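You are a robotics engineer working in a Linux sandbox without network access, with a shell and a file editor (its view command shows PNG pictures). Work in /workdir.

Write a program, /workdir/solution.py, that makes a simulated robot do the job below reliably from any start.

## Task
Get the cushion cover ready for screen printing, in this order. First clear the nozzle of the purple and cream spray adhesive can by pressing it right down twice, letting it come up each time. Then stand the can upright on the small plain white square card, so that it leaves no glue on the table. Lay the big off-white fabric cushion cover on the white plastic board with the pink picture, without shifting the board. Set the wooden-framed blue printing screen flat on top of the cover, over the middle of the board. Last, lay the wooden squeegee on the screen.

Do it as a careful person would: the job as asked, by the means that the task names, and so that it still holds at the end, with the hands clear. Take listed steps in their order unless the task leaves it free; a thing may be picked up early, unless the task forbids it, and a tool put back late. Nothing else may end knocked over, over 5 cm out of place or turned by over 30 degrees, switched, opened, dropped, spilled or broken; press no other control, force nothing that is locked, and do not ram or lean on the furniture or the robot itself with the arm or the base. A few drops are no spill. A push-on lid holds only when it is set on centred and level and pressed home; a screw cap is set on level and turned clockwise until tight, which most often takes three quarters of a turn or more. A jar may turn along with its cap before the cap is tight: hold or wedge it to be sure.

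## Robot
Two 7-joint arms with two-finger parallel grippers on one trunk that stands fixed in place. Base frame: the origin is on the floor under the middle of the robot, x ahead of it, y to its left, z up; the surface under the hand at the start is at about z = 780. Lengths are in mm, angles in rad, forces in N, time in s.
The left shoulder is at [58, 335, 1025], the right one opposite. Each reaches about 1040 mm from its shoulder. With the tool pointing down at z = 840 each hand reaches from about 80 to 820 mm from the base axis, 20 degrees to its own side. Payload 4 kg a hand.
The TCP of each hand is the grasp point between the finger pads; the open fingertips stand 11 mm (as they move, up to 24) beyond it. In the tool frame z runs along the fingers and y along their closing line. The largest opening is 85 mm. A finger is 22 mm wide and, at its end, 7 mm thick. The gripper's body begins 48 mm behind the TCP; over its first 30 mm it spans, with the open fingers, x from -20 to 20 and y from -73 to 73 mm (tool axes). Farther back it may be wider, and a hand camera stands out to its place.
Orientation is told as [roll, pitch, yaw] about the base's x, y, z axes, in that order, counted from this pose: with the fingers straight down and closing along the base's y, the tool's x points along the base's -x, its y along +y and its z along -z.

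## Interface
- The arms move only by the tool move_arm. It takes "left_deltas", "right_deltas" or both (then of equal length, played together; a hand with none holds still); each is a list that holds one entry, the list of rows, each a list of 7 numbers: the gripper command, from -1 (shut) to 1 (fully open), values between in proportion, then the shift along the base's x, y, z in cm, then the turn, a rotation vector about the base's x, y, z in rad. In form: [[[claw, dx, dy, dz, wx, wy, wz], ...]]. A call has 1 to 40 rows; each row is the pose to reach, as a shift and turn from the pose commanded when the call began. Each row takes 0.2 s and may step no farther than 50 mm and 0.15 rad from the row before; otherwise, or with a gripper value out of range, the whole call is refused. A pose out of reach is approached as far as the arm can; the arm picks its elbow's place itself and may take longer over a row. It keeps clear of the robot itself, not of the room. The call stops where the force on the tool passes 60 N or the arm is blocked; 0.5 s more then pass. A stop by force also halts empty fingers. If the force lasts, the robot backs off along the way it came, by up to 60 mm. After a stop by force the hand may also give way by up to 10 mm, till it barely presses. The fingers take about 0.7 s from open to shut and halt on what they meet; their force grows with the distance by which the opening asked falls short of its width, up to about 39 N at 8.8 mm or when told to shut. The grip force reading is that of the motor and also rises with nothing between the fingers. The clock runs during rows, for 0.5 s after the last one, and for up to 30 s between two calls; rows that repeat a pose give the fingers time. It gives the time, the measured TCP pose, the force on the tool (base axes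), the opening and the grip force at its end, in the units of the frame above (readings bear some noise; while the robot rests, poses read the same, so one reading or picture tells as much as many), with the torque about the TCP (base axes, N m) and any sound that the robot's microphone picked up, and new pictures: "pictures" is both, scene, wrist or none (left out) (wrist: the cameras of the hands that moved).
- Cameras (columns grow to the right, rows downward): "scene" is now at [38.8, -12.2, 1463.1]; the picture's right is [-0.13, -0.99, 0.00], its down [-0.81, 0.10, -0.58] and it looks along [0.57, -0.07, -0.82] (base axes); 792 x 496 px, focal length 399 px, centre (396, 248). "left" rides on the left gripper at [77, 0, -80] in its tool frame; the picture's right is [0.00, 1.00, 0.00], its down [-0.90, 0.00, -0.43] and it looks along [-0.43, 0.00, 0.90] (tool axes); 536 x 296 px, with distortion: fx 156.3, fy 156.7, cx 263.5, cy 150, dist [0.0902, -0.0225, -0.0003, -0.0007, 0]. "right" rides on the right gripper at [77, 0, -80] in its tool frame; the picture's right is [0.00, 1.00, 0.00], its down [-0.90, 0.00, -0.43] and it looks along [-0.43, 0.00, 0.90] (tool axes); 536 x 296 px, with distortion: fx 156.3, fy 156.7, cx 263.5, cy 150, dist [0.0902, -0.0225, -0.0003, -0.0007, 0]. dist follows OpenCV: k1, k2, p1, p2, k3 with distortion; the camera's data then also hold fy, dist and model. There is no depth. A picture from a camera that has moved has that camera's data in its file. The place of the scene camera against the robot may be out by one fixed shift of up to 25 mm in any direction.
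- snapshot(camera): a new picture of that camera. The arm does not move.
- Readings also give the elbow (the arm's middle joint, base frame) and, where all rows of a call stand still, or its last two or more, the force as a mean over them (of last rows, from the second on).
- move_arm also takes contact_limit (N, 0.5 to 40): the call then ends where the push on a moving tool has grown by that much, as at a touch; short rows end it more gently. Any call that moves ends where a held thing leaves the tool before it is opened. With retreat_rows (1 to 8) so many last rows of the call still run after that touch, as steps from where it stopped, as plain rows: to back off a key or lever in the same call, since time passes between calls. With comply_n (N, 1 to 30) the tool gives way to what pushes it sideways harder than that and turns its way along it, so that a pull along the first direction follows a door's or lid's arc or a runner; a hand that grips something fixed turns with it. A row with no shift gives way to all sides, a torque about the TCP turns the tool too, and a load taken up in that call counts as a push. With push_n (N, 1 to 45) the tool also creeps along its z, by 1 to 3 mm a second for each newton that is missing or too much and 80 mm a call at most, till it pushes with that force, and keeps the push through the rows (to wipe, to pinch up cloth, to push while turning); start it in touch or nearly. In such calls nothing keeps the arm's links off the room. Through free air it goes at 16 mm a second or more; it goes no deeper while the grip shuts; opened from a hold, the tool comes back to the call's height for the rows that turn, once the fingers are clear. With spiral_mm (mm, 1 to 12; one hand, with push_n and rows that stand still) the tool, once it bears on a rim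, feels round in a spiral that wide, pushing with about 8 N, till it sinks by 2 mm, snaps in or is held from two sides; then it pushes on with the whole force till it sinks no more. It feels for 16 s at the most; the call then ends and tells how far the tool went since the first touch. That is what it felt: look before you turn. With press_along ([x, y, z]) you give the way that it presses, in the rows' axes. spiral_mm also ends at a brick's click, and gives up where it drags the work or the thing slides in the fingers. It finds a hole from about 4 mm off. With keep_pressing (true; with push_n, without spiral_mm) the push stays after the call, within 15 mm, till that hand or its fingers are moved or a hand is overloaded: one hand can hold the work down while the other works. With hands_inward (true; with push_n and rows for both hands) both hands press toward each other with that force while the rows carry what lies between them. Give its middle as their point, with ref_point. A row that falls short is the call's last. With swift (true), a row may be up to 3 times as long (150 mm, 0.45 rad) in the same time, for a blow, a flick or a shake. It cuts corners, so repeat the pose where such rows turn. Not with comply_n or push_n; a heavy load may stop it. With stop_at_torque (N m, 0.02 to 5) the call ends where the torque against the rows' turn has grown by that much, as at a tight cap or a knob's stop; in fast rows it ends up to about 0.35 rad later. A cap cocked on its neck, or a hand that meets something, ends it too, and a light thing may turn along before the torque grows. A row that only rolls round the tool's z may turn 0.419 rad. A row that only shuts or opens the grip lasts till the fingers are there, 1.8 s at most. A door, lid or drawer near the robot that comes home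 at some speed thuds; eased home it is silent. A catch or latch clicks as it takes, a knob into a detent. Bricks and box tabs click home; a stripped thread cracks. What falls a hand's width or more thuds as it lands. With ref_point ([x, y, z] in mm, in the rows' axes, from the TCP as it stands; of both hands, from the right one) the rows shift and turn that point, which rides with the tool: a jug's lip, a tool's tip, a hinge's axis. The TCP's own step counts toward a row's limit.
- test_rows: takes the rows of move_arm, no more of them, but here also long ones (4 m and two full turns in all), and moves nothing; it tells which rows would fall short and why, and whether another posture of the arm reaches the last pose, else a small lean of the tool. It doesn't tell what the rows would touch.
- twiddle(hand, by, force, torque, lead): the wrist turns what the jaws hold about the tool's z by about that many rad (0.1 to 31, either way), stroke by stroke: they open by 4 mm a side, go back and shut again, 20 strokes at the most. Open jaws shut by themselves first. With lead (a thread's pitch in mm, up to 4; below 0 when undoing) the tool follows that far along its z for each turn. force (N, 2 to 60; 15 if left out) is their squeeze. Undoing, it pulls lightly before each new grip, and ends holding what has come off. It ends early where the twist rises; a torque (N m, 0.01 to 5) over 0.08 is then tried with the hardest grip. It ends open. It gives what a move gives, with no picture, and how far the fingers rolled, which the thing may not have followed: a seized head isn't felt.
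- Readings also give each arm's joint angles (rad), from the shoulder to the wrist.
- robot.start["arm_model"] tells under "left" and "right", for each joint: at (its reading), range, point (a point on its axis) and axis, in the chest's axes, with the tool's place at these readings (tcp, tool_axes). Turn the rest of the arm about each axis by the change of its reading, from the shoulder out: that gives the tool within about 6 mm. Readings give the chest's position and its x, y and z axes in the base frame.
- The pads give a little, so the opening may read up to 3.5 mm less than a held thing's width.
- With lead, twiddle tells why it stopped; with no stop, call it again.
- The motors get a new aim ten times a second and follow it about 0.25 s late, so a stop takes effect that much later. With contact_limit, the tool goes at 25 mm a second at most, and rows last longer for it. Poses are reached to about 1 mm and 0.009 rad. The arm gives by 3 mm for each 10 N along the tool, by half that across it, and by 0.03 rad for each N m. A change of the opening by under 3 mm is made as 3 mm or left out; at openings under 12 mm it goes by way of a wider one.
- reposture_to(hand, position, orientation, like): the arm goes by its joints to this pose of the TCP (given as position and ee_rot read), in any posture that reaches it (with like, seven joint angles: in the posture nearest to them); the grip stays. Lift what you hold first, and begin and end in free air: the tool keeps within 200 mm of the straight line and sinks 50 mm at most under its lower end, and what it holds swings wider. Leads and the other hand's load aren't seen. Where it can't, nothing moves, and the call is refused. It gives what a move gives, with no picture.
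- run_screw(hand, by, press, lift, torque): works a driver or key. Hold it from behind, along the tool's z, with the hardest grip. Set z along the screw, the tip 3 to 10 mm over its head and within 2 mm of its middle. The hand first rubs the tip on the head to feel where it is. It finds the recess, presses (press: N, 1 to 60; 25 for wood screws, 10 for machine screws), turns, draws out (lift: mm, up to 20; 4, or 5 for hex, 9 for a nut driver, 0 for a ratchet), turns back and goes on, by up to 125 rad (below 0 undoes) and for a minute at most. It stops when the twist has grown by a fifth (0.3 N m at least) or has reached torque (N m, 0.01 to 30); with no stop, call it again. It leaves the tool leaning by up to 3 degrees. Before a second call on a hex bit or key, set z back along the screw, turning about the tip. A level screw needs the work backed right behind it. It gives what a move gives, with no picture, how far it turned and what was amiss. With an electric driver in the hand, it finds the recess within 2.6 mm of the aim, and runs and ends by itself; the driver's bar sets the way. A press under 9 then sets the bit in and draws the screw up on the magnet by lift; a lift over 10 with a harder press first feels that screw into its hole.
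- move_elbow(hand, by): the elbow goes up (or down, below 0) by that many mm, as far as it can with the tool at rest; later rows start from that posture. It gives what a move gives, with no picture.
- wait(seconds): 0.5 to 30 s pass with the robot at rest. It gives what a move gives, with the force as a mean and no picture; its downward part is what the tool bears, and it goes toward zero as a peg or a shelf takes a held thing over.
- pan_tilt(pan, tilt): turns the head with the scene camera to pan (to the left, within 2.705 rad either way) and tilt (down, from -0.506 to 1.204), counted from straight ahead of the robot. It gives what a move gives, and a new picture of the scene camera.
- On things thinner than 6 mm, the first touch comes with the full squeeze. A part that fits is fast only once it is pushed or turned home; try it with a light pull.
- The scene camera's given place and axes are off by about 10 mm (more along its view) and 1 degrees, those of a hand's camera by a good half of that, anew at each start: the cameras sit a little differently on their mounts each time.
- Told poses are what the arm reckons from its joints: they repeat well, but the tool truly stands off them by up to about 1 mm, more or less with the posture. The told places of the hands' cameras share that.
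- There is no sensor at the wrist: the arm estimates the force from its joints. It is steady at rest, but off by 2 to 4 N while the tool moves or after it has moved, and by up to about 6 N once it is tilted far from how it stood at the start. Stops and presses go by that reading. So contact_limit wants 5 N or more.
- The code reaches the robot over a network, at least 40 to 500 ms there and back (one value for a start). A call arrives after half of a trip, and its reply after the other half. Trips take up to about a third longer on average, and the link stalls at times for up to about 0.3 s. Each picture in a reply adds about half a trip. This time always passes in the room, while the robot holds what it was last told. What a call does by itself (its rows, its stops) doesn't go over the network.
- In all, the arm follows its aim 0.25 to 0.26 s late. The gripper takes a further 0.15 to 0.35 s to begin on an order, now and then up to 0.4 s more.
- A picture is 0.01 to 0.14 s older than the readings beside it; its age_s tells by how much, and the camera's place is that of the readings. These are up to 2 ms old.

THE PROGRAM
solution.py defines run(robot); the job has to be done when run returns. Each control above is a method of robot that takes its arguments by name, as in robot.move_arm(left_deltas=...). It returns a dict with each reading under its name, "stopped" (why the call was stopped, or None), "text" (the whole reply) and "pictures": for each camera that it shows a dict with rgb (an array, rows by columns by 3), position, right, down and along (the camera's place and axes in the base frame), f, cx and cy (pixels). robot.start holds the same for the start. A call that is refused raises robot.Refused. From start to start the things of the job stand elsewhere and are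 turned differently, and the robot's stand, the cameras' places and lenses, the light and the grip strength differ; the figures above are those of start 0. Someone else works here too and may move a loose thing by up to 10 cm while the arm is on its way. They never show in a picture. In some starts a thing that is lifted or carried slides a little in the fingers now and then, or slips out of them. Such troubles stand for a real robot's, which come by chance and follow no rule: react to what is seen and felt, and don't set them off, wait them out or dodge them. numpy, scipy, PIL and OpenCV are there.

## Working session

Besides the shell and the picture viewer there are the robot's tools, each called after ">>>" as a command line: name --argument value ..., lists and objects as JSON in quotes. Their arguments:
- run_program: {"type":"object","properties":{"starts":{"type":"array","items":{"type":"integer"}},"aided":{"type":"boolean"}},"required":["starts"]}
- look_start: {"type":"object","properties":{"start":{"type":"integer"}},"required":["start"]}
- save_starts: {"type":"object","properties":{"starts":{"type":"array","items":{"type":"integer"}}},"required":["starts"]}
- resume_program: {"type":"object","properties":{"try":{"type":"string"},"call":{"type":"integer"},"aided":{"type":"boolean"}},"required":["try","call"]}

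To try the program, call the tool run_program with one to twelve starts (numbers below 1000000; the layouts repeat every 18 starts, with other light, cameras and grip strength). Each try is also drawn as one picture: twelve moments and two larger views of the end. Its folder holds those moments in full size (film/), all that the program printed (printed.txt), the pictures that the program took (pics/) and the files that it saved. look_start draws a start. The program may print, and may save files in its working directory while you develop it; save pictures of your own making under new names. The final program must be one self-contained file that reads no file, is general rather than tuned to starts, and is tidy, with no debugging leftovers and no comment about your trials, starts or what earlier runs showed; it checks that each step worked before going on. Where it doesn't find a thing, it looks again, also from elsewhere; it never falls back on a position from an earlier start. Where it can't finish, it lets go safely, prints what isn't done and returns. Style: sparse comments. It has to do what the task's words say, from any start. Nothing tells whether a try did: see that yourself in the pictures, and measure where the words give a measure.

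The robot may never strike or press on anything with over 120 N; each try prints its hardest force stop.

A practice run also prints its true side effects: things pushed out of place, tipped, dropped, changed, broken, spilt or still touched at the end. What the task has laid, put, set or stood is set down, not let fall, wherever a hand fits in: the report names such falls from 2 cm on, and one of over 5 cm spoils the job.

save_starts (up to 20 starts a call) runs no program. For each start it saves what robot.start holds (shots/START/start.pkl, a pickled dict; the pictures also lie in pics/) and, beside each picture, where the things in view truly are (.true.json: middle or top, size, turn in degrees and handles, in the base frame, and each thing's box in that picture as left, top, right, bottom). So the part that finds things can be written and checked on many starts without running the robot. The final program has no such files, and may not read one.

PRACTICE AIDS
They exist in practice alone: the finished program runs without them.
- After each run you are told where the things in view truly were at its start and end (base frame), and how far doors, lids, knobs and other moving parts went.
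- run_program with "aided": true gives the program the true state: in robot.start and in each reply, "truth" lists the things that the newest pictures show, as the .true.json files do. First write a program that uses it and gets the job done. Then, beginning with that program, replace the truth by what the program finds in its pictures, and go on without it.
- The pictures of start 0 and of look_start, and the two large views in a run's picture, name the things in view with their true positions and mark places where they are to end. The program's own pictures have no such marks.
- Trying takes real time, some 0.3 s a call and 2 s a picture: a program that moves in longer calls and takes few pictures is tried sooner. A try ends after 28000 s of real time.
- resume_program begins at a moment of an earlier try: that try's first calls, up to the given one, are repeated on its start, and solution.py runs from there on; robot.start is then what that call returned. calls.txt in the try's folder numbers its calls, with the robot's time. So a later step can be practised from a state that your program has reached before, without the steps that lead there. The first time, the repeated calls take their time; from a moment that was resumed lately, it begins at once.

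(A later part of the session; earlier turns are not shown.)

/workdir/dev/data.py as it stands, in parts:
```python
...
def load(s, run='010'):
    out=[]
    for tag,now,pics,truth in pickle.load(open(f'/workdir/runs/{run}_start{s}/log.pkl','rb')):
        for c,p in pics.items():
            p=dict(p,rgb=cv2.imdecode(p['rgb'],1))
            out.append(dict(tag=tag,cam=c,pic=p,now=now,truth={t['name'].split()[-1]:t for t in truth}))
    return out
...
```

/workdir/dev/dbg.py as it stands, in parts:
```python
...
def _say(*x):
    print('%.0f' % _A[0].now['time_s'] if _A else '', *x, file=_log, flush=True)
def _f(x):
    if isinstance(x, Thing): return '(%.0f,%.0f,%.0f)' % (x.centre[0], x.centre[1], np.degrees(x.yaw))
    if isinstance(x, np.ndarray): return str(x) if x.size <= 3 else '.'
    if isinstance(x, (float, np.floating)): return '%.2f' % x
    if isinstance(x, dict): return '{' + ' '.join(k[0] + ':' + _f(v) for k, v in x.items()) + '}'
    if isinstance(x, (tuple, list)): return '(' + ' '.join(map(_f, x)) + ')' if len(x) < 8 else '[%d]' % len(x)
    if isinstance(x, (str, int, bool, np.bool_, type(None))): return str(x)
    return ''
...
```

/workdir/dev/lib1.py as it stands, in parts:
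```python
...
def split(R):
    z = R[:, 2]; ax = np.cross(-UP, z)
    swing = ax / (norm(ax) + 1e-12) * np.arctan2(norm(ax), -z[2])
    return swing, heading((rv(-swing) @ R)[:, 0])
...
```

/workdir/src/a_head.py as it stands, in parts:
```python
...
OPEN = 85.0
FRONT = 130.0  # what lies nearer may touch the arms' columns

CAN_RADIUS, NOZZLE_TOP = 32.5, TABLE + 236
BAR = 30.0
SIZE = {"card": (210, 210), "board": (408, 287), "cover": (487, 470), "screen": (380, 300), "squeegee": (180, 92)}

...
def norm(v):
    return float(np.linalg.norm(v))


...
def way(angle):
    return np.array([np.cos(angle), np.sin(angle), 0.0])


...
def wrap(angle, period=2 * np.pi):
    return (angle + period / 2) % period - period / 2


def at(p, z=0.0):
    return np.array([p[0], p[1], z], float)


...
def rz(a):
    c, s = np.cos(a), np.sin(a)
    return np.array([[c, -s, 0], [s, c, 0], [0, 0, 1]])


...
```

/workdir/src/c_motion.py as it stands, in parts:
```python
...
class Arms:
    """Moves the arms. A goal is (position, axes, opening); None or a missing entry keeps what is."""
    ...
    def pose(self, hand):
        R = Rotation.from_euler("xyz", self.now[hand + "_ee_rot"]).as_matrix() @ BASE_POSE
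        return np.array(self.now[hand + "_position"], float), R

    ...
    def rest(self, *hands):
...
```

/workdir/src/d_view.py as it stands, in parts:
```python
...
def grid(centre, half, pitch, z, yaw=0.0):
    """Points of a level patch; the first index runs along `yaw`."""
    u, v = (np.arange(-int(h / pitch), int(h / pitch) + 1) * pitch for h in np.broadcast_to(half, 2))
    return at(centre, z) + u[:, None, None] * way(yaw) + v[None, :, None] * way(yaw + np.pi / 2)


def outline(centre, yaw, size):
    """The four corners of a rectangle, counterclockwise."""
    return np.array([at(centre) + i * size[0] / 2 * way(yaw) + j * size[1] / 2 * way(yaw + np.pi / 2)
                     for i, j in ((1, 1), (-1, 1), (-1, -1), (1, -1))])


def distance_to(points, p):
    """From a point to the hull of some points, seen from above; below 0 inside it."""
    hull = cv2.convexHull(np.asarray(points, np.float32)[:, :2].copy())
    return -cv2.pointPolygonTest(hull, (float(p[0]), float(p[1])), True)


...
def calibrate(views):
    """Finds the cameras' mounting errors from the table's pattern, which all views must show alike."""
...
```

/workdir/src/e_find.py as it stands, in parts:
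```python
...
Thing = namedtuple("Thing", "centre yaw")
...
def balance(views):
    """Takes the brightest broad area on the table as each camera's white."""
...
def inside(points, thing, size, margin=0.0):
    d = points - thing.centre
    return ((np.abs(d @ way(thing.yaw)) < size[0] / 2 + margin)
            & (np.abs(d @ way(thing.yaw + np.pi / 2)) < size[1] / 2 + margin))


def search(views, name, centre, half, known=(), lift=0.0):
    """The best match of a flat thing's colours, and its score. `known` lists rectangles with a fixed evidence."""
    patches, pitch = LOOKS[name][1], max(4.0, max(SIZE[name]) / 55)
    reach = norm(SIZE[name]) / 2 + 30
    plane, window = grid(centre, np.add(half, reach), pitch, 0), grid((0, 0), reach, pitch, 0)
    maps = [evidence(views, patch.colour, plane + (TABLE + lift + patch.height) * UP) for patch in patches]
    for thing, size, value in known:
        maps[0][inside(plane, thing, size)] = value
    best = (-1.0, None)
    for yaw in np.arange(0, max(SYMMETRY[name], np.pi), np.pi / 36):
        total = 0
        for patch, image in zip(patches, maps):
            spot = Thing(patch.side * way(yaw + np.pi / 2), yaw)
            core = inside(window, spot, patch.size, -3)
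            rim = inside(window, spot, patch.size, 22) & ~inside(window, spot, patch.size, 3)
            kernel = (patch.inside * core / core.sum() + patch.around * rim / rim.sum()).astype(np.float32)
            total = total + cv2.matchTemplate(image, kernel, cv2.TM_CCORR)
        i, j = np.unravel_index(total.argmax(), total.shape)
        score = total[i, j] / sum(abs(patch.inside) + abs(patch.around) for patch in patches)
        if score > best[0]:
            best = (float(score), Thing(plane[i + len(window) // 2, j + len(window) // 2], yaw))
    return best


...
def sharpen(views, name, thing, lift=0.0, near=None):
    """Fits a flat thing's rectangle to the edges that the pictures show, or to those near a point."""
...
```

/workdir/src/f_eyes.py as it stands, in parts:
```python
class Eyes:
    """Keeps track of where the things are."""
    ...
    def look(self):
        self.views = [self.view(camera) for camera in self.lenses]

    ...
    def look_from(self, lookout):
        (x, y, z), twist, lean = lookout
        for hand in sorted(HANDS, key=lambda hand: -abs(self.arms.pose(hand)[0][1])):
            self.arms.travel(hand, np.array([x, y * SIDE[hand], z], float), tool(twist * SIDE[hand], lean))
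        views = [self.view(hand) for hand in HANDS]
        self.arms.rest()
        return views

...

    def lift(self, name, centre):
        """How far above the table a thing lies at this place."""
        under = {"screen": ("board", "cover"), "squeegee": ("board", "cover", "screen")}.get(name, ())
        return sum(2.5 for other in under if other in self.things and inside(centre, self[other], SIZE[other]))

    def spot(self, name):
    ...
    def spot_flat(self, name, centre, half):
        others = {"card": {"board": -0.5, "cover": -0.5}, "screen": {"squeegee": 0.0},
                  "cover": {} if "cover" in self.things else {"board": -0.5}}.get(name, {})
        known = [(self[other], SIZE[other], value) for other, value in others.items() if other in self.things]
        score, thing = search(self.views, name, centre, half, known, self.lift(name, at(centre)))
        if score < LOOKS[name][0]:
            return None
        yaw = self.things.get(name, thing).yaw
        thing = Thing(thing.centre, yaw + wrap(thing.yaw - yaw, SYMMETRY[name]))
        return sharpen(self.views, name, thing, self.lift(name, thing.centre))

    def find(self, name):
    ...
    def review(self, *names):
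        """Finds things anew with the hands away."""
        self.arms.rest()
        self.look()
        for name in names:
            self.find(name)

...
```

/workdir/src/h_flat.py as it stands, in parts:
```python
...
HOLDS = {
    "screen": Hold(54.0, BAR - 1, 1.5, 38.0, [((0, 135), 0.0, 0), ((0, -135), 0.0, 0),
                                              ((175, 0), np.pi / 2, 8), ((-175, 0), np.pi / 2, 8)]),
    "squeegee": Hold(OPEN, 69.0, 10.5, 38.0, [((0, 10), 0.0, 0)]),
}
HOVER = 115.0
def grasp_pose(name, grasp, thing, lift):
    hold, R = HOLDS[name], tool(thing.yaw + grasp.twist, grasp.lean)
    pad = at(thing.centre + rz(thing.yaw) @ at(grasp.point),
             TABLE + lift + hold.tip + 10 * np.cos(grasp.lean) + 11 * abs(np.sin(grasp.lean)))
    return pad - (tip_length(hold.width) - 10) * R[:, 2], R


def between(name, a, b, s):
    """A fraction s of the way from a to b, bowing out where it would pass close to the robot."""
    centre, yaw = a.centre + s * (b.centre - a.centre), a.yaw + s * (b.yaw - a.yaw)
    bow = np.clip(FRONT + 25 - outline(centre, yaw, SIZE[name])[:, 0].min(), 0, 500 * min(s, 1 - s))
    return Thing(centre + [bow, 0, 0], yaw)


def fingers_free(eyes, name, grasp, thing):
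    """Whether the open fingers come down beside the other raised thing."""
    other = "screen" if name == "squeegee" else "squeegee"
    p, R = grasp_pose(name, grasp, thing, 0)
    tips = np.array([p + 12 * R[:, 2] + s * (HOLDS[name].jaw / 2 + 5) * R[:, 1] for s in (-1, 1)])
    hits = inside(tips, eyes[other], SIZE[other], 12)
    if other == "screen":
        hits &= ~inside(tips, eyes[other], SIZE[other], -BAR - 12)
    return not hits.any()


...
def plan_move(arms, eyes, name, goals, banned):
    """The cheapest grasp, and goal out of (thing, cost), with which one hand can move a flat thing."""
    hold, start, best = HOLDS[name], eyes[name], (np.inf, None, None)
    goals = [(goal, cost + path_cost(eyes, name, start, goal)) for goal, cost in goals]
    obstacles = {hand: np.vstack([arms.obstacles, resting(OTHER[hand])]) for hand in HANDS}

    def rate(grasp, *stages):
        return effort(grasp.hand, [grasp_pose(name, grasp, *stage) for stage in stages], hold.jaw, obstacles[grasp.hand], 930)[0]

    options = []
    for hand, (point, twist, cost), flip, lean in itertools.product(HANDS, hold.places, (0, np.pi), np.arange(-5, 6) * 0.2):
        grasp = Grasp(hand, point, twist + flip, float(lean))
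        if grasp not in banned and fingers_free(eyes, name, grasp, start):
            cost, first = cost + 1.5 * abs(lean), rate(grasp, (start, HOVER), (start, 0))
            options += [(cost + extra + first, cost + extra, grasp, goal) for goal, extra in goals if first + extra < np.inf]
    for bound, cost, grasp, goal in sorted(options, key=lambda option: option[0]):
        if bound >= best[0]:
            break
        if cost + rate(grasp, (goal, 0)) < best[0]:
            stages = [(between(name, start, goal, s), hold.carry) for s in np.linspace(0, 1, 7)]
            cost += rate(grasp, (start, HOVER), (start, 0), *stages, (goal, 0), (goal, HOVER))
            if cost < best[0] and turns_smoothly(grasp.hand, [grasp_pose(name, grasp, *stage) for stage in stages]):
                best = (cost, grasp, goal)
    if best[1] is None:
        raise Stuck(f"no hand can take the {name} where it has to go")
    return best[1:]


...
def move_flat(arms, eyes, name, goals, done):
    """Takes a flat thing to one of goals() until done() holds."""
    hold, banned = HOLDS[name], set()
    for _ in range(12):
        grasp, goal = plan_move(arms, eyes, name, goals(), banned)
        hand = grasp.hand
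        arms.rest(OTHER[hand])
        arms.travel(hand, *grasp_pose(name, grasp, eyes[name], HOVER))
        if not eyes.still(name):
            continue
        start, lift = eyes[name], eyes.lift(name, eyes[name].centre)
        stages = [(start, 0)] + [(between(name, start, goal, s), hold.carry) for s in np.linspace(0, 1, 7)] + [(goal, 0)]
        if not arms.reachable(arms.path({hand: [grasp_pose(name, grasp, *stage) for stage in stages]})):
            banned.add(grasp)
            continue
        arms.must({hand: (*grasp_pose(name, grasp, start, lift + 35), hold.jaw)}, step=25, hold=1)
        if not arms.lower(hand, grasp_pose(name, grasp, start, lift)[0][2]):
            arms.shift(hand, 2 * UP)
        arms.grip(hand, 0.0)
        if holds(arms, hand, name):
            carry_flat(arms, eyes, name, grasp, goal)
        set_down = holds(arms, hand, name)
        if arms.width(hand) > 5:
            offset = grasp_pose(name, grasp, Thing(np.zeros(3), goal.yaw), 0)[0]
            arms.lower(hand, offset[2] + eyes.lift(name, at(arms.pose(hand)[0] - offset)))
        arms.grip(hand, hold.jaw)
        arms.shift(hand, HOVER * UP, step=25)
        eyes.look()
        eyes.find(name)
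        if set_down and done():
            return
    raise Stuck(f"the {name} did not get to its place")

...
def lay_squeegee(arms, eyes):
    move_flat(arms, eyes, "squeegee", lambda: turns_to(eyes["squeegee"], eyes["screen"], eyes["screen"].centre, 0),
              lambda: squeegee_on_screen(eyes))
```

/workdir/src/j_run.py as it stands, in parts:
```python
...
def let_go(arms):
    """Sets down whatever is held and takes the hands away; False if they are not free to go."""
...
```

```bash
cd /workdir && cat > dev/jumps.py <<'E'
import glob,re,collections,numpy as np
first=collections.defaultdict(list)
for f in sorted(glob.glob('runs/0*/trace.txt')):
    s=int(re.search(r'start(\d+)',f).group(1)); seen={}
    for l in open(f):
        m=re.match(r'(\d+) spot (\w+) -> \((-?\d+),(-?\d+),(-?\d+)\)',l)
        if m:
            t,n,x,y,a=m.groups(); p=np.array([int(x),int(y)])
            if n not in seen: first[s%18,n].append((f[5:-10],p))
            elif np.linalg.norm(p-seen[n])>15 and n in('card','board'): print('jump',f,t,n,seen[n],p)
            seen[n]=p
for k,v in sorted(first.items()):
    med=np.median([p for _,p in v],axis=0)
    for f,p in v:
        if np.linalg.norm(p-med)>10: print(k,f,p,med)
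for L in range(18):
    print(L,{n:tuple(int(x) for x in np.median([p for _,p in first[L,n]],axis=0)) for n in ('can','card','squeegee','screen') if first[L,n]})
E
python dev/jumps.py
```

```text
0 {'can': (783, 55), 'card': (983, -59), 'squeegee': (691, 244), 'screen': (397, 345)}
1 {'can': (776, -10), 'card': (970, -134), 'squeegee': (641, 344), 'screen': (465, 660)}
2 {'can': (732, -6), 'card': (887, -199), 'squeegee': (639, 343), 'screen': (398, 498)}
3 {'can': (749, 96), 'card': (993, -156), 'squeegee': (640, 194), 'screen': (373, 492)}
4 {'can': (796, 187), 'card': (805, -9), 'squeegee': (641, 393), 'screen': (306, 646)}
5 {'can': (874, 157), 'card': (987, -42), 'squeegee': (690, 294), 'screen': (398, 567)}
6 {'can': (849, 274), 'card': (862, -97), 'squeegee': (691, 393), 'screen': (403, 563)}
7 {'can': (767, 182), 'card': (943, 58), 'squeegee': (690, 395), 'screen': (376, 552)}
8 {'can': (750, 1), 'card': (850, -407), 'squeegee': (639, 294), 'screen': (370, 545)}
9 {'can': (813, 149), 'card': (899, -113), 'squeegee': (690, 344), 'screen': (388, 474)}
10 {'can': (920, 76), 'card': (698, -23), 'squeegee': (640, 345), 'screen': (394, 435)}
11 {'can': (790, 160), 'card': (860, -158), 'squeegee': (691, 394), 'screen': (400, 598)}
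12 {'can': (768, -86), 'card': (1011, -94), 'squeegee': (691, 346), 'screen': (414, 414)}
13 {'can': (802, 121), 'card': (1006, -10), 'squeegee': (740, 394), 'screen': (466, 518)}
14 {'can': (938, 135), 'card': (920, -55), 'squeegee': (640, 395), 'screen': (463, 662)}
15 {'can': (776, -62), 'card': (1010, -262), 'squeegee': (641, 195), 'screen': (345, 371)}
16 {'can': (560, -107), 'card': (328, 132), 'squeegee': (660, -194), 'screen': (946, -326)}
17 {'can': (829, -14), 'card': (966, -177), 'squeegee': (639, 344), 'screen': (295, 497)}
```

```bash
cd /workdir && cat > dev/jumps2.py <<'E'
import glob,re,collections,numpy as np
for f in sorted(glob.glob('runs/0*/trace.txt')):
    seen={}; held={}
    for l in open(f):
        if ' play ' in l:
            g=re.search(r'g(\d+)$',l.strip())
            if g and int(g.group(1))>10:
                for n in held: 
                    for m in re.finditer(r'[lr]\[\s*(-?\d+)\.\s+(-?\d+)\.',l):
                        if np.linalg.norm(np.array([int(m.group(1)),int(m.group(2))])-seen[n])<{'cover':330,'screen':190}.get(n,40): held[n]=True
        m=re.match(r'(\d+) spot (\w+) -> \((-?\d+),(-?\d+),(-?\d+)\)',l)
        if m:
            t,n,x,y,a=m.groups(); p=np.array([int(x),int(y)])
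            if n in seen and not held[n] and np.linalg.norm(p-seen[n])>10: print('jump',f,t,n,seen[n],p)
            seen[n]=p; held[n]=False
E
python dev/jumps2.py
```

```text
jump runs/011_start16/trace.txt 190 cover [866 518] [879 123]
jump runs/014_start16/trace.txt 196 cover [867 517] [880 124]
jump runs/014_start2/trace.txt 270 cover [ 433 -371] [362  67]
jump runs/015_start133/trace.txt 327 squeegee [785 488] [801 469]
jump runs/015_start224/trace.txt 238 cover [ 433 -420] [477  22]
jump runs/015_start231/trace.txt 223 cover [ 434 -519] [375 -57]
jump runs/016_start316/trace.txt 217 cover [ 432 -371] [368 102]
jump runs/016_start321/trace.txt 243 cover [ 435 -520] [376 -57]
```

```bash
cd /workdir && grep -n -E "squeegee|plan_move|STOP" runs/015_start133/trace.txt | cut -c1-170 | tail -32
```

```text
17:18 spot squeegee -> (690,395,91) 
26:49   play 12 r[ 764.  178. 1026.] F[-0. -2.  3.] w0.0 el1256 err 28 STOP stopped in row 12 (right hand): the force on the tool changed by as mu click g20
28:54   play 11 r[ 765.  178. 1026.] F[ 0. -1.  2.] w0.0 el1257 err 28 STOP stopped in row 11 (right hand): the force on the tool changed by as mu click g19
76:126 spot squeegee -> (690,395,91) 
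79:126 plan_move  -> ((left (0 -135) 0.00 0.00) (454,686,115)) 
100:167 plan_move  -> ((left (0 10) 0.00 -0.40) (782,487,136)) 
103:173 spot squeegee -> (690,394,90) 
117:196 spot squeegee -> (786,486,137) 
124:208 spot squeegee -> (785,488,137) 
154:275 plan_move  -> ((left (0 135) 0.00 0.00) (496,134,-0)) 
182:319 plan_move  -> ((left (0 10) 3.14 0.40) (496,133,120)) 
185:327 spot squeegee -> (801,469,145) 
186:327 plan_move  -> ((left (0 10) 3.14 0.40) (496,133,150)) 
189:332 spot squeegee -> (801,469,145) 
206:361 spot squeegee -> (498,134,150) 
213:368 spot squeegee -> (498,134,151) 
```

```bash
cd /workdir && python - <<'E'
import re
def sub(f,a,b,c=1):
    s=open(f).read(); assert s.count(a)>=1,(f,a); open(f,'w').write(s.replace(a,b))
sub('src/a_head.py','FRONT = 130.0','FRONT = 120.0')
sub('src/a_head.py','BAR = 30.0\n','BAR, BAR_HEIGHT = 30.0, 20.0\n')
sub('src/h_flat.py','FRONT + 25','FRONT + 35')
sub('src/e_find.py','''def search(views, name''','''def on_frame(points, screen, margin):
    return inside(points, screen, SIZE["screen"], margin) & ~inside(points, screen, SIZE["screen"], -BAR - margin)


def perch(squeegee, screen):
    """How far the squeegee's middle is raised where it lies, level or aslant, on the screen's frame."""
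    middle = squeegee.centre + 10 * way(squeegee.yaw + np.pi / 2)
    points = grid(middle, (90, 30), 5, 0, squeegee.yaw).reshape(-1, 3)
    borne = points[on_frame(points, screen, -3)]
    if len(borne) < 3:
        return 0.0
    farthest = max(distance_to(borne, p) for p in outline(middle, squeegee.yaw, (180, 70)))
    return BAR_HEIGHT * (1 - max(0.0, distance_to(borne, middle)) / farthest)


def search(views, name''')
sub('src/f_eyes.py','''    def lift(self, name, centre):
        """How far above the table a thing lies at this place."""
        under = {"screen": ("board", "cover"), "squeegee": ("board", "cover", "screen")}.get(name, ())
        return sum(2.5 for other in under if other in self.things and inside(centre, self[other], SIZE[other]))
''','''    def lift(self, name, thing):
        """How far above the table a thing lies at this place."""
        under = {"screen": ("board", "cover"), "squeegee": ("board", "cover", "screen")}.get(name, ())
        layers = sum(inside(thing.centre, self[other], SIZE[other]) for other in under)
        return 2.5 * layers + (perch(thing, self["screen"]) if name == "squeegee" else 0.0)
''')
sub('src/f_eyes.py','''        score, thing = search(self.views, name, centre, half, known, self.lift(name, at(centre)))
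''','''        lifts = {"screen": (3,), "squeegee": (3, 3 + BAR_HEIGHT)}.get(name, (0,))
        score, thing = max((search(self.views, name, centre, half, known, lift) for lift in lifts), key=lambda found: found[0])
''')
sub('src/f_eyes.py','''        return sharpen(self.views, name, thing, self.lift(name, thing.centre))
''','''        for _ in lifts:
            thing = sharpen(self.views, name, thing, self.lift(name, thing))
        return thing
''')
sub('src/h_flat.py','''def fingers_free(eyes, name, grasp, thing):
    """Whether the open fingers come down beside the other raised thing."""
    other = "screen" if name == "squeegee" else "squeegee"
    p, R = grasp_pose(name, grasp, thing, 0)
    tips = np.array([p + 12 * R[:, 2] + s * (HOLDS[name].jaw / 2 + 5) * R[:, 1] for s in (-1, 1)])
    hits = inside(tips, eyes[other], SIZE[other], 12)
    if other == "screen":
        hits &= ~inside(tips, eyes[other], SIZE[other], -BAR - 12)
    return not hits.any()
''','''def crowding(eyes, name, grasp, lift):
    """A cost for open fingers that would come down near, or on, the other raised thing."""
    p, R = grasp_pose(name, grasp, eyes[name], 0)
    tips = np.array([p + 12 * R[:, 2] + s * (HOLDS[name].jaw / 2 + 5) * R[:, 1] for s in (-1, 1)])
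    if name == "screen":
        return sum(10 * inside(tips, eyes["squeegee"], SIZE["squeegee"], margin).any() for margin in (3, 12))
    return sum(10 * on_frame(tips, eyes["screen"], margin).any() for margin in (3, 12)) * (lift < BAR_HEIGHT)
''')
sub('src/h_flat.py','''[((0, 10), 0.0, 0)]),''','''[((0, 10), 0.0, 0), ((30, 10), 0.0, 6), ((-30, 10), 0.0, 6)]),''')
sub('src/h_flat.py','''    hold, start, best = HOLDS[name], eyes[name], (np.inf, None, None)
''','''    hold, start, lift, best = HOLDS[name], eyes[name], eyes.lift(name, eyes[name]), (np.inf, None, None)
''')
sub('src/h_flat.py','''        if grasp not in banned and fingers_free(eyes, name, grasp, start):
            cost, first = cost + 1.5 * abs(lean), rate(grasp, (start, HOVER), (start, 0))
''','''        if grasp not in banned:
            cost += 1.5 * abs(lean) + crowding(eyes, name, grasp, lift)
            first = rate(grasp, (start, HOVER), (start, 0))
''')
sub('src/h_flat.py','''eyes.lift(name, eyes[name].centre)''','''eyes.lift(name, eyes[name])''')
sub('src/h_flat.py','''eyes.lift(name, at(arms.pose(hand)[0] - offset))''','''eyes.lift(name, Thing(at(arms.pose(hand)[0] - offset), goal.yaw))''')
E
grep -n "lift(" src/*.py dev/p[123].py; sed -n '/^def move_flat/,/^def in_the_way/p' src/h_flat.py
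```

```text
src/f_eyes.py:62:    def lift(self, name, thing):
src/f_eyes.py:95:            thing = sharpen(self.views, name, thing, self.lift(name, thing))
src/h_flat.py:55:    hold, start, lift, best = HOLDS[name], eyes[name], eyes.lift(name, eyes[name]), (np.inf, None, None)
src/h_flat.py:121:        start, lift = eyes[name], eyes.lift(name, eyes[name])
src/h_flat.py:135:            arms.lower(hand, offset[2] + eyes.lift(name, Thing(at(arms.pose(hand)[0] - offset), goal.yaw)))
def move_flat(arms, eyes, name, goals, done):
    """Takes a flat thing to one of goals() until done() holds."""
    hold, banned = HOLDS[name], set()
    for _ in range(12):
        grasp, goal = plan_move(arms, eyes, name, goals(), banned)
        hand = grasp.hand
        arms.rest(OTHER[hand])
        arms.travel(hand, *grasp_pose(name, grasp, eyes[name], HOVER))
        if not eyes.still(name):
            continue
        start, lift = eyes[name], eyes.lift(name, eyes[name])
        stages = [(start, 0)] + [(between(name, start, goal, s), hold.carry) for s in np.linspace(0, 1, 7)] + [(goal, 0)]
        if not arms.reachable(arms.path({hand: [grasp_pose(name, grasp, *stage) for stage in stages]})):
            banned.add(grasp)
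            continue
        arms.must({hand: (*grasp_pose(name, grasp, start, lift + 35), hold.jaw)}, step=25, hold=1)
        if not arms.lower(hand, grasp_pose(name, grasp, start, lift)[0][2]):
            arms.shift(hand, 2 * UP)
        arms.grip(hand, 0.0)
        if holds(arms, hand, name):
            carry_flat(arms, eyes, name, grasp, goal)
        set_down = holds(arms, hand, name)
        if arms.width(hand) > 5:
            offset = grasp_pose(name, grasp, Thing(np.zeros(3), goal.yaw), 0)[0]
            arms.lower(hand, offset[2] + eyes.lift(name, Thing(at(arms.pose(hand)[0] - offset), goal.yaw)))
        arms.grip(hand, hold.jaw)
        arms.shift(hand, HOVER * UP, step=25)
        eyes.look()
        eyes.find(name)
        if set_down and done():
            return
    raise Stuck(f"the {name} did not get to its place")


def in_the_way(eyes, name, thing):
```

```bash
cd /workdir && cat > dev/res_sq.py <<'E'

def run(robot):
    arms = Arms(robot); eyes = Eyes(arms)
    views = eyes.look_from(eyes.LOOKOUTS[0]); eyes.look()
    calibrate(views + eyes.views); views += eyes.views; balance(views)
    eyes["board"] = Thing(np.array([335., 97, 0]), 0.07); eyes["cover"] = Thing(np.array([371., 103, 0]), 0.0)
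    eyes["screen"] = eyes["board"]; eyes["squeegee"] = Thing(np.array([717., 421, 0]), 2.37)
    eyes.review("can", "screen", "squeegee")
    _say('LIFT', eyes.lift("squeegee", eyes["squeegee"]))
    lay_squeegee(arms, eyes)
    s = eyes["screen"]
    for off, yaw in (((10, 160), 0), ((20, 185), 1.57), ((30, 100), 1.4), ((0, 196), 3.14), ((20, 125), 3.3)):
        goal = Thing(s.centre + rz(s.yaw) @ at(off), eyes["squeegee"].yaw + wrap(s.yaw + yaw - eyes["squeegee"].yaw))
        _say('=== AWKWARD', _f(goal), eyes.lift("squeegee", goal))
        try:
            move_flat(arms, eyes, "squeegee", lambda: [(goal, 0)], lambda: True)
            _say('LIFT', eyes.lift("squeegee", eyes["squeegee"]))
            eyes.review("squeegee")
            lay_squeegee(arms, eyes)
        except Stuck as e: _say('STUCK', e); let_go(arms)
    arms.rest(); eyes.review("screen")
E
cat mkd.sh; ./mkd.sh dev/res_sq.py
```

```text
#!/bin/bash
cd /workdir; cat src/[a-j]_*.py dev/dbg.py "$@" > solution.py; python -m py_compile solution.py && wc -l solution.py
1539 solution.py
```

>>> resume_program --try "016_start226" --call 204

```text
start 226: the program crashed; ended at 444 s after 99 calls; force stops 0; side effects: none; picture: runs/017_start226/film.png
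truly, at the start (base frame, mm): spray nozzle middle [920.0, 75.0, 1009.0], slid to -0.0 (shut 0.0, open 3.0); spray adhesive can middle [920.0, 75.0, 888.0], turned 165.0 degrees; test card middle [698.0, -25.0, 781.0], turned 0.0 degrees; calico cushion cover middle [433.0, -364.0, 781.0], its own corners [[676.0, -603.0, 782.0], [677.0, -133.0, 781.0], [190.0, -133.0, 781.0], [189.0, -600.0, 782.0]], 100% lying open; plastic board middle [336.0, 96.0, 781.0], turned 94.0 degrees; printing screen middle [396.0, 434.0, 791.0], turned 90.0 degrees; squeegee middle [640.0, 344.0, 791.0], turned 90.0 degrees
truly, at the end (base frame, mm): spray nozzle middle [741.0, -25.0, 1010.0], slid to -0.0 (shut 0.0, open 3.0); spray adhesive can middle [741.0, -25.0, 890.0], turned 159.0 degrees; test card middle [698.0, -25.0, 781.0], turned -1.0 degrees; calico cushion cover middle [381.0, 111.0, 782.0], its own corners [[619.0, -125.0, 785.0], [605.0, 332.0, 794.0], [149.0, 334.0, 771.0], [139.0, -122.0, 777.0]], 98% lying open; plastic board middle [336.0, 95.0, 781.0], turned 94.0 degrees; printing screen middle [345.0, 93.0, 795.0], turned 98.0 degrees; squeegee middle [535.0, 260.0, 809.0], turned 137.0 degrees; masking tape roll middle [443.0, -679.0, 803.0], turned 110.0 degrees
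truly, parts that move: spray nozzle slides from 0 (shut) to 3 (open) mm: -0 at the start, -0 to -0 on the way, -0 at the end
Traceback (most recent call last):
  File "solution.py", line 1528, in run
    lay_squeegee(arms, eyes)
    ~~~~~~~~~~~~^^^^^^^^^^^^
  File "solution.py", line 1220, in lay_squeegee
    move_flat(arms, eyes, "squeegee", lambda: turns_to(eyes["squeegee"], eyes["screen"], eyes["screen"].centre, 0),
    ~~~~~~~~~^^^^^^^^^^^^^^^^^^^^^^^^^^^^^^^^^^^^^^^^^^^^^^^^^^^^^^^^^^^^^^^^^^^^^^^^^^^^^^^^^^^^^^^^^^^^^^^^^^^^^^
  File "solution.py", line 1155, in move_flat
    eyes.find(name)
    ~~~~~~~~~^^^^^^
  File "solution.py", line 855, in find
    raise Stuck(f"the {name} is not to be seen")
<run_path>.Stuck: the squeegee is not to be seen
```

```bash
cd /workdir && cut -c1-170 runs/017_start226/trace.txt | head -90
```

```text
302   swing r[ 520. -330. 1100.] F[-1.  2. -2.] w85.3 el1423 dq0.01 by0.48 in2.5 
304   swing l[ 520.  330. 1100.] F[ 0.  2. -1.] w85.3 el1424 dq0.02 by0.48 in2.3 
307   swing l[ 520.  450. 1150.] F[ 1. -0.  0.] w85.3 el1445 dq0.07 by0.48 in3.0 
310   swing r[ 519. -450. 1149.] F[-3.  3. -1.] w85.3 el1445 dq0.13 by0.49 in2.4 
310 calibrate  -> 717 3s
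310 search_can  -> (0.86 (750,-20,0)) 
310 spot can -> (741,-24,0) 
310 search  -> (0.69 (335,97,5)) 
310 spot screen -> (335,96,5) 
310 search  -> (-0.21 (565,269,320)) 
310 search  -> (-0.27 (669,269,255)) 
310 search  -> (0.35 (492,232,140)) 
310 search  -> (0.44 (480,220,140)) 
310 spot squeegee -> (476,215,139) 
310 LIFT 27.5
310 plan_move  -> ((left (0 10) 3.14 0.00) (335,96,140)) 
320   swing l[470. 207. 921.] F[ 0.  3. -2.] w85.3 el1410 dq0.04 by0.77 in10.6 
320 search  -> (0.32 (480,231,130)) 
320 search  -> (0.42 (476,219,140)) 
320 spot squeegee -> (477,216,138) 
320 reachable  -> True 
324   play 4 l[470. 209. 870.] F[ 0.  1. -1.] w85.3 el1395 err 1   g0
326   play 8 l[470. 209. 834.] F[0. 1. 0.] w85.3 el1381 err 1   g0
326 lower left 834.61 -> True 
328   play 3 l[473. 208. 845.] F[-2. -0.  8.] w39.9 el1386 err 11 STOP stopped in row 1 (left hand): the held thing left the tool; the comman  g6
329   play 3 l[473. 208. 847.] F[-2. -0.  2.] w33.2 el1388 err 13 STOP stopped in row 3 (left hand): the force on the tool changed by as much  g42
329 lower left 834.61 -> False 
331   play 3 l[473. 208. 846.] F[-1. -0. -1.] w85.3 el1387 err 1   g0
333   play 5 l[473. 209. 962.] F[-1.  0. -2.] w85.3 el1419 err 1   g0
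333 search  -> (0.28 (497,244,130)) 
333 search  -> (0.42 (493,232,140)) 
333 spot squeegee -> (492,229,138) 
333 plan_move  -> ((left (0 10) 3.14 0.00) (335,96,140)) 
335   play 1 l[485. 222. 921.] F[-0.  2.  1.] w85.3 el1406 err 1   g0
335 search  -> (0.28 (496,241,130)) 
335 search  -> (0.38 (492,233,140)) 
335 spot squeegee -> (492,229,138) 
335 reachable  -> True 
338   play 4 l[485. 221. 870.] F[-1.  0.  0.] w85.3 el1392 err 0   g0
341   play 8 l[485. 221. 834.] F[-1.  0.  0.] w85.3 el1378 err 1   g0
341 lower left 834.61 -> True 
343   play 3 l[488. 220. 847.] F[-1. -0.  6.] w33.2 el1383 err 13 STOP stopped in row 1 (left hand): the held thing left the tool; the comman  g42
344   play 3 l[489. 220. 847.] F[-2. -0.  2.] w33.2 el1383 err 13 STOP stopped in row 3 (left hand): the force on the tool changed by as much  g41
344 lower left 834.61 -> False 
346   play 3 l[488. 221. 846.] F[-1.  0. -0.] w85.3 el1383 err 2   g0
348   play 5 l[488. 221. 962.] F[-2.  1. -1.] w85.3 el1415 err 1   g0
348 search  -> (0.30 (512,249,135)) 
348 search  -> (0.46 (508,245,140)) 
348 spot squeegee -> (506,242,138) 
348 plan_move  -> ((left (0 10) 3.14 0.00) (335,96,140)) 
351   play 1 l[499. 234. 921.] F[-1.  2.  1.] w85.3 el1402 err 1   g0
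351 search  -> (0.29 (510,254,130)) 
351 search  -> (0.40 (510,242,140)) 
351 spot squeegee -> (506,242,138) 
351 reachable  -> True 
354   play 4 l[500. 235. 869.] F[ 0.  1. -1.] w85.3 el1387 err 1   g0
356   play 7 l[500. 235. 834.] F[-0.  1.  1.] w85.3 el1373 err 1   g0
356 lower left 834.61 -> True 
358   play 3 l[503. 234. 845.] F[-1.  0. 10.] w34.9 el1377 err 11   g42
359   play 1 l[503. 234. 845.] F[-1.  0. 16.] w34.9 el1377 err 11   g41
359 lower left 834.61 -> False 
362   play 3 l[503. 233. 846.] F[-2.  1. -1.] w85.3 el1378 err 12   g0
364   play 5 l[500. 235. 950.] F[-1. -0. -1.] w85.3 el1408 err 1   g0
364 search  -> (0.30 (522,262,135)) 
364 search  -> (0.40 (518,254,140)) 
364 spot squeegee -> (520,254,137) 
364 plan_move  -> ((left (0 10) 3.14 0.00) (335,96,140)) 
366   play 1 l[513. 247. 922.] F[ 0.  1. -1.] w85.3 el1398 err 1   g0
366 search  -> (0.30 (524,258,135)) 
366 search  -> (0.40 (520,254,135)) 
366 spot squeegee -> (520,255,137) 
366 reachable  -> True 
369   play 4 l[512. 248. 863.] F[-2.  3.  1.] w85.3 el1381 err 1   g0
371   play 7 l[513. 248. 829.] F[-0.  2.  2.] w85.3 el1367 err 1   g0
371 lower left 828.84 -> True 
374   play 3 l[515. 246. 840.] F[-2.  0. 13.] w40.7 el1373 err 11   g37
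375   play 1 l[514. 246. 840.] F[-2. -0. 16.] w40.7 el1373 err 10   g37
375 lower left 830.63 -> False 
378   play 3 l[514. 245. 842.] F[-1.  1. -1.] w85.3 el1374 err 12   g0
380   play 5 l[512. 248. 947.] F[-1.  2. -2.] w85.3 el1404 err 1   g0
380 search  -> (0.25 (532,263,135)) 
380 search  -> (0.25 (528,259,135)) 
380 search  -> (0.25 (528,264,135)) 
380 search  -> (0.24 (528,256,135)) 
380 spot squeegee -> None 
385   swing l[ 520.  450. 1150.] F[ 2. -0. -2.] w85.3 el1445 dq0.10 by0.68 in5.4 
385 search  -> (-0.01 (536,267,135)) 
385 search  -> (0.00 (524,263,140)) 
385 search  -> (0.10 (200,660,70)) 
385 search  -> (0.09 (232,-736,115)) 
```

View /workdir/runs/017_start226/film.png

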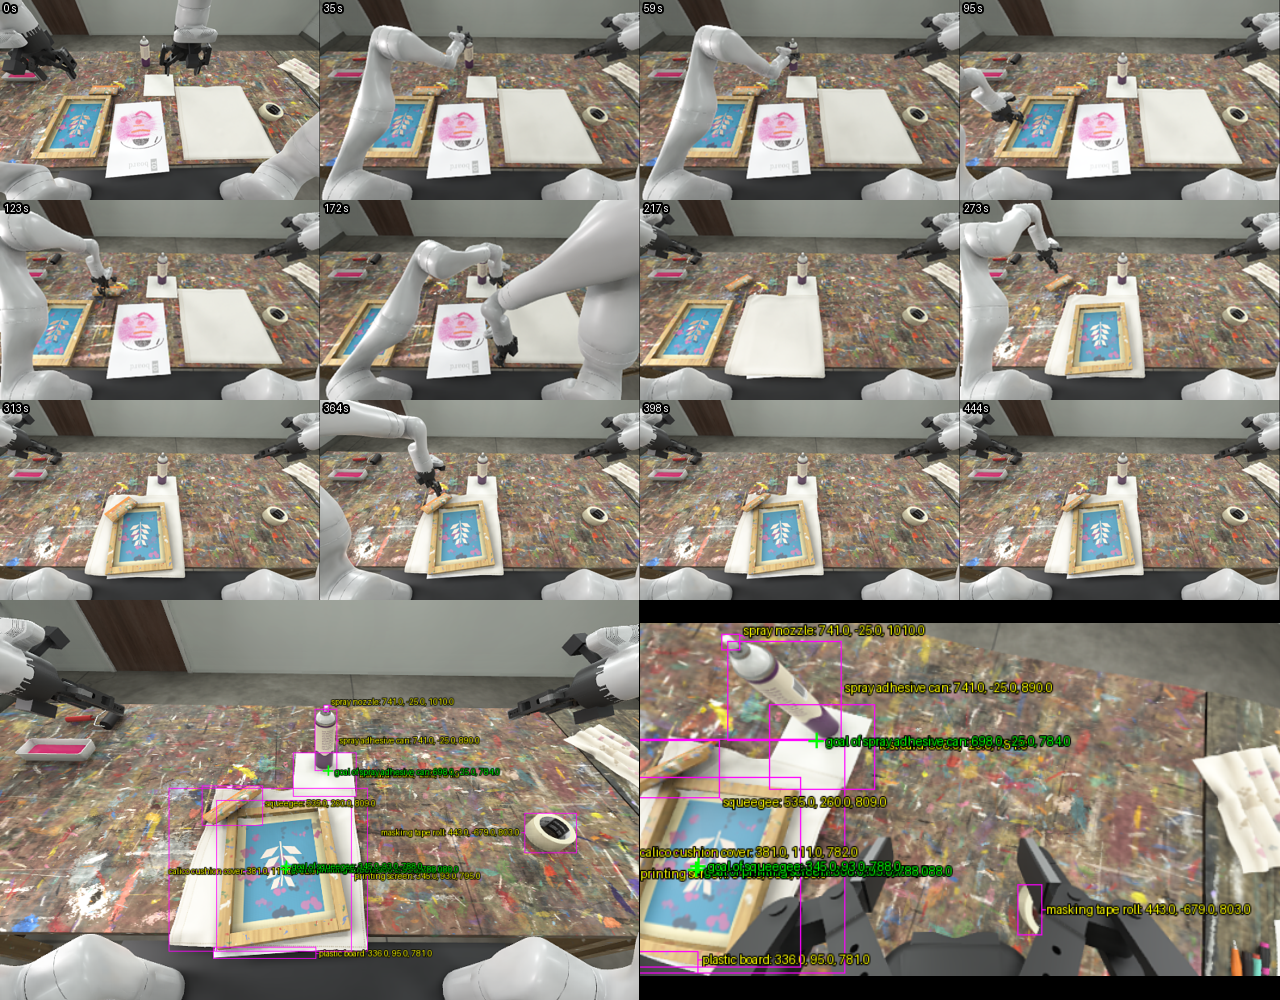

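```bash
cd /workdir && ls runs/017_start226/pics | head -8; python - <<'E'
import json,glob,numpy as np,cv2
# pictures whose camera is low and near the squeegee's ends
best=[]
for f in glob.glob('/workdir/runs/01[456]_*/pics/*_left.json')+glob.glob('/workdir/runs/01[456]_*/pics/*_right.json'):
    c=json.load(open(f)); c=c.get('camera',c)
    import re
    s=int(re.search(r'start(\d+)',f).group(1))%18
    sq={0:(691,244),1:(641,344),2:(639,343),3:(640,194),4:(641,393),5:(690,294),6:(691,393),7:(690,395),8:(639,294),9:(690,344),10:(640,345),11:(691,394),12:(691,346),13:(740,394),14:(640,395),15:(641,195),16:(660,-194),17:(639,344)}[s]
    n=int(f.split('/')[-1][:3])
    p=np.array(c['position']); d=np.array([*sq,790])-p
    best.append((np.linalg.norm(d),f,p,d))
best.sort(key=lambda x:x[0])
for b in best[:5]: print(b)
E
ls shots | head; cat shots/$(ls shots | head -1)/pics/*scene.true.json | python -c "
import json,sys
t=json.load(sys.stdin)
print([x for x in (t if isinstance(t,list) else t.get('things',t)) if 'squee' in str(x)])"
```

```text
236_right.json
236_right.png
240_left.json
240_left.png
241_right.json
241_right.png
244_scene.json
244_scene.png
(np.float64(82.08928066440829), '/workdir/runs/015_start229/pics/198_left.json', array([732.8, 444.9, 854. ]), array([  7.2, -50.9, -64. ]))
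(np.float64(85.84084109559971), '/workdir/runs/014_start137/pics/192_left.json', array([723.9, 440.8, 854. ]), array([-32.9, -46.8, -64. ]))
(np.float64(100.91451828156345), '/workdir/runs/015_start216/pics/196_left.json', array([682.7, 270.2, 887.1]), array([  8.3, -26.2, -97.1]))
(np.float64(112.54594617310747), '/workdir/runs/014_start134/pics/174_left.json', array([663.7, 344.5, 887.5]), array([-24.7, -50.5, -97.5]))
(np.float64(112.55474223683339), '/workdir/runs/015_start221/pics/176_left.json', array([715.3, 344.8, 887.2]), array([-25.3, -50.8, -97.2]))
0
1
10
109
11
12
13
14
15
16
[{'name': 'squeegee', 'centre': [690.0, 244.0, 791.0], 'size': [180.0, 26.0, 92.0], 'yaw': 90.0, 'tilt': 81, 'foot_top_z': [771.0, 810.0], 'box': [193, 168, 283, 205]}]
```

```bash
cd /workdir && ls runs/017_start226/pics | tr '\n' ' ' | cut -c1-900; python - <<'E'
import cv2,numpy as np,glob
fs=['runs/015_start229/pics/198_left.png','runs/014_start137/pics/192_left.png','runs/015_start216/pics/196_left.png','runs/016_start226/pics/212_left.png']
ims=[cv2.resize(cv2.imread(f),None,fx=1.7,fy=1.7,interpolation=cv2.INTER_CUBIC) for f in fs if cv2.imread(f) is not None]
while len(ims)<4: ims.append(0*ims[0])
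cv2.imwrite('/tmp/m.png',np.vstack([np.hstack(ims[:2]),np.hstack(ims[2:])]))
E
```

```text
236_right.json 236_right.png 240_left.json 240_left.png 241_right.json 241_right.png 244_scene.json 244_scene.png 245_left.json 245_left.png 246_right.json 246_right.png 247_scene.json 247_scene.png 248_left.json 248_left.png 249_right.json 249_right.png 251_scene.json 251_scene.png 252_left.json 252_left.png 253_right.json 253_right.png 261_scene.json 261_scene.png 262_left.json 262_left.png 263_right.json 263_right.png 265_scene.json 265_scene.png 266_left.json 266_left.png 267_right.json 267_right.png 275_scene.json 275_scene.png 276_left.json 276_left.png 277_right.json 277_right.png 279_scene.json 279_scene.png 280_left.json 280_left.png 281_right.json 281_right.png 289_scene.json 289_scene.png 290_left.json 290_left.png 291_right.json 291_right.png 293_scene.json 293_scene.png 294_left.json 294_left.png 295_right.json 295_right.png 303_scene.json 303_scene.png 304_left.json 304_lef[ WARN:0@0.088] global loadsave.cpp:275 findDecoder imread_('runs/016_start226/pics/212_left.png'): can't open/read file: check file path/integrity
```

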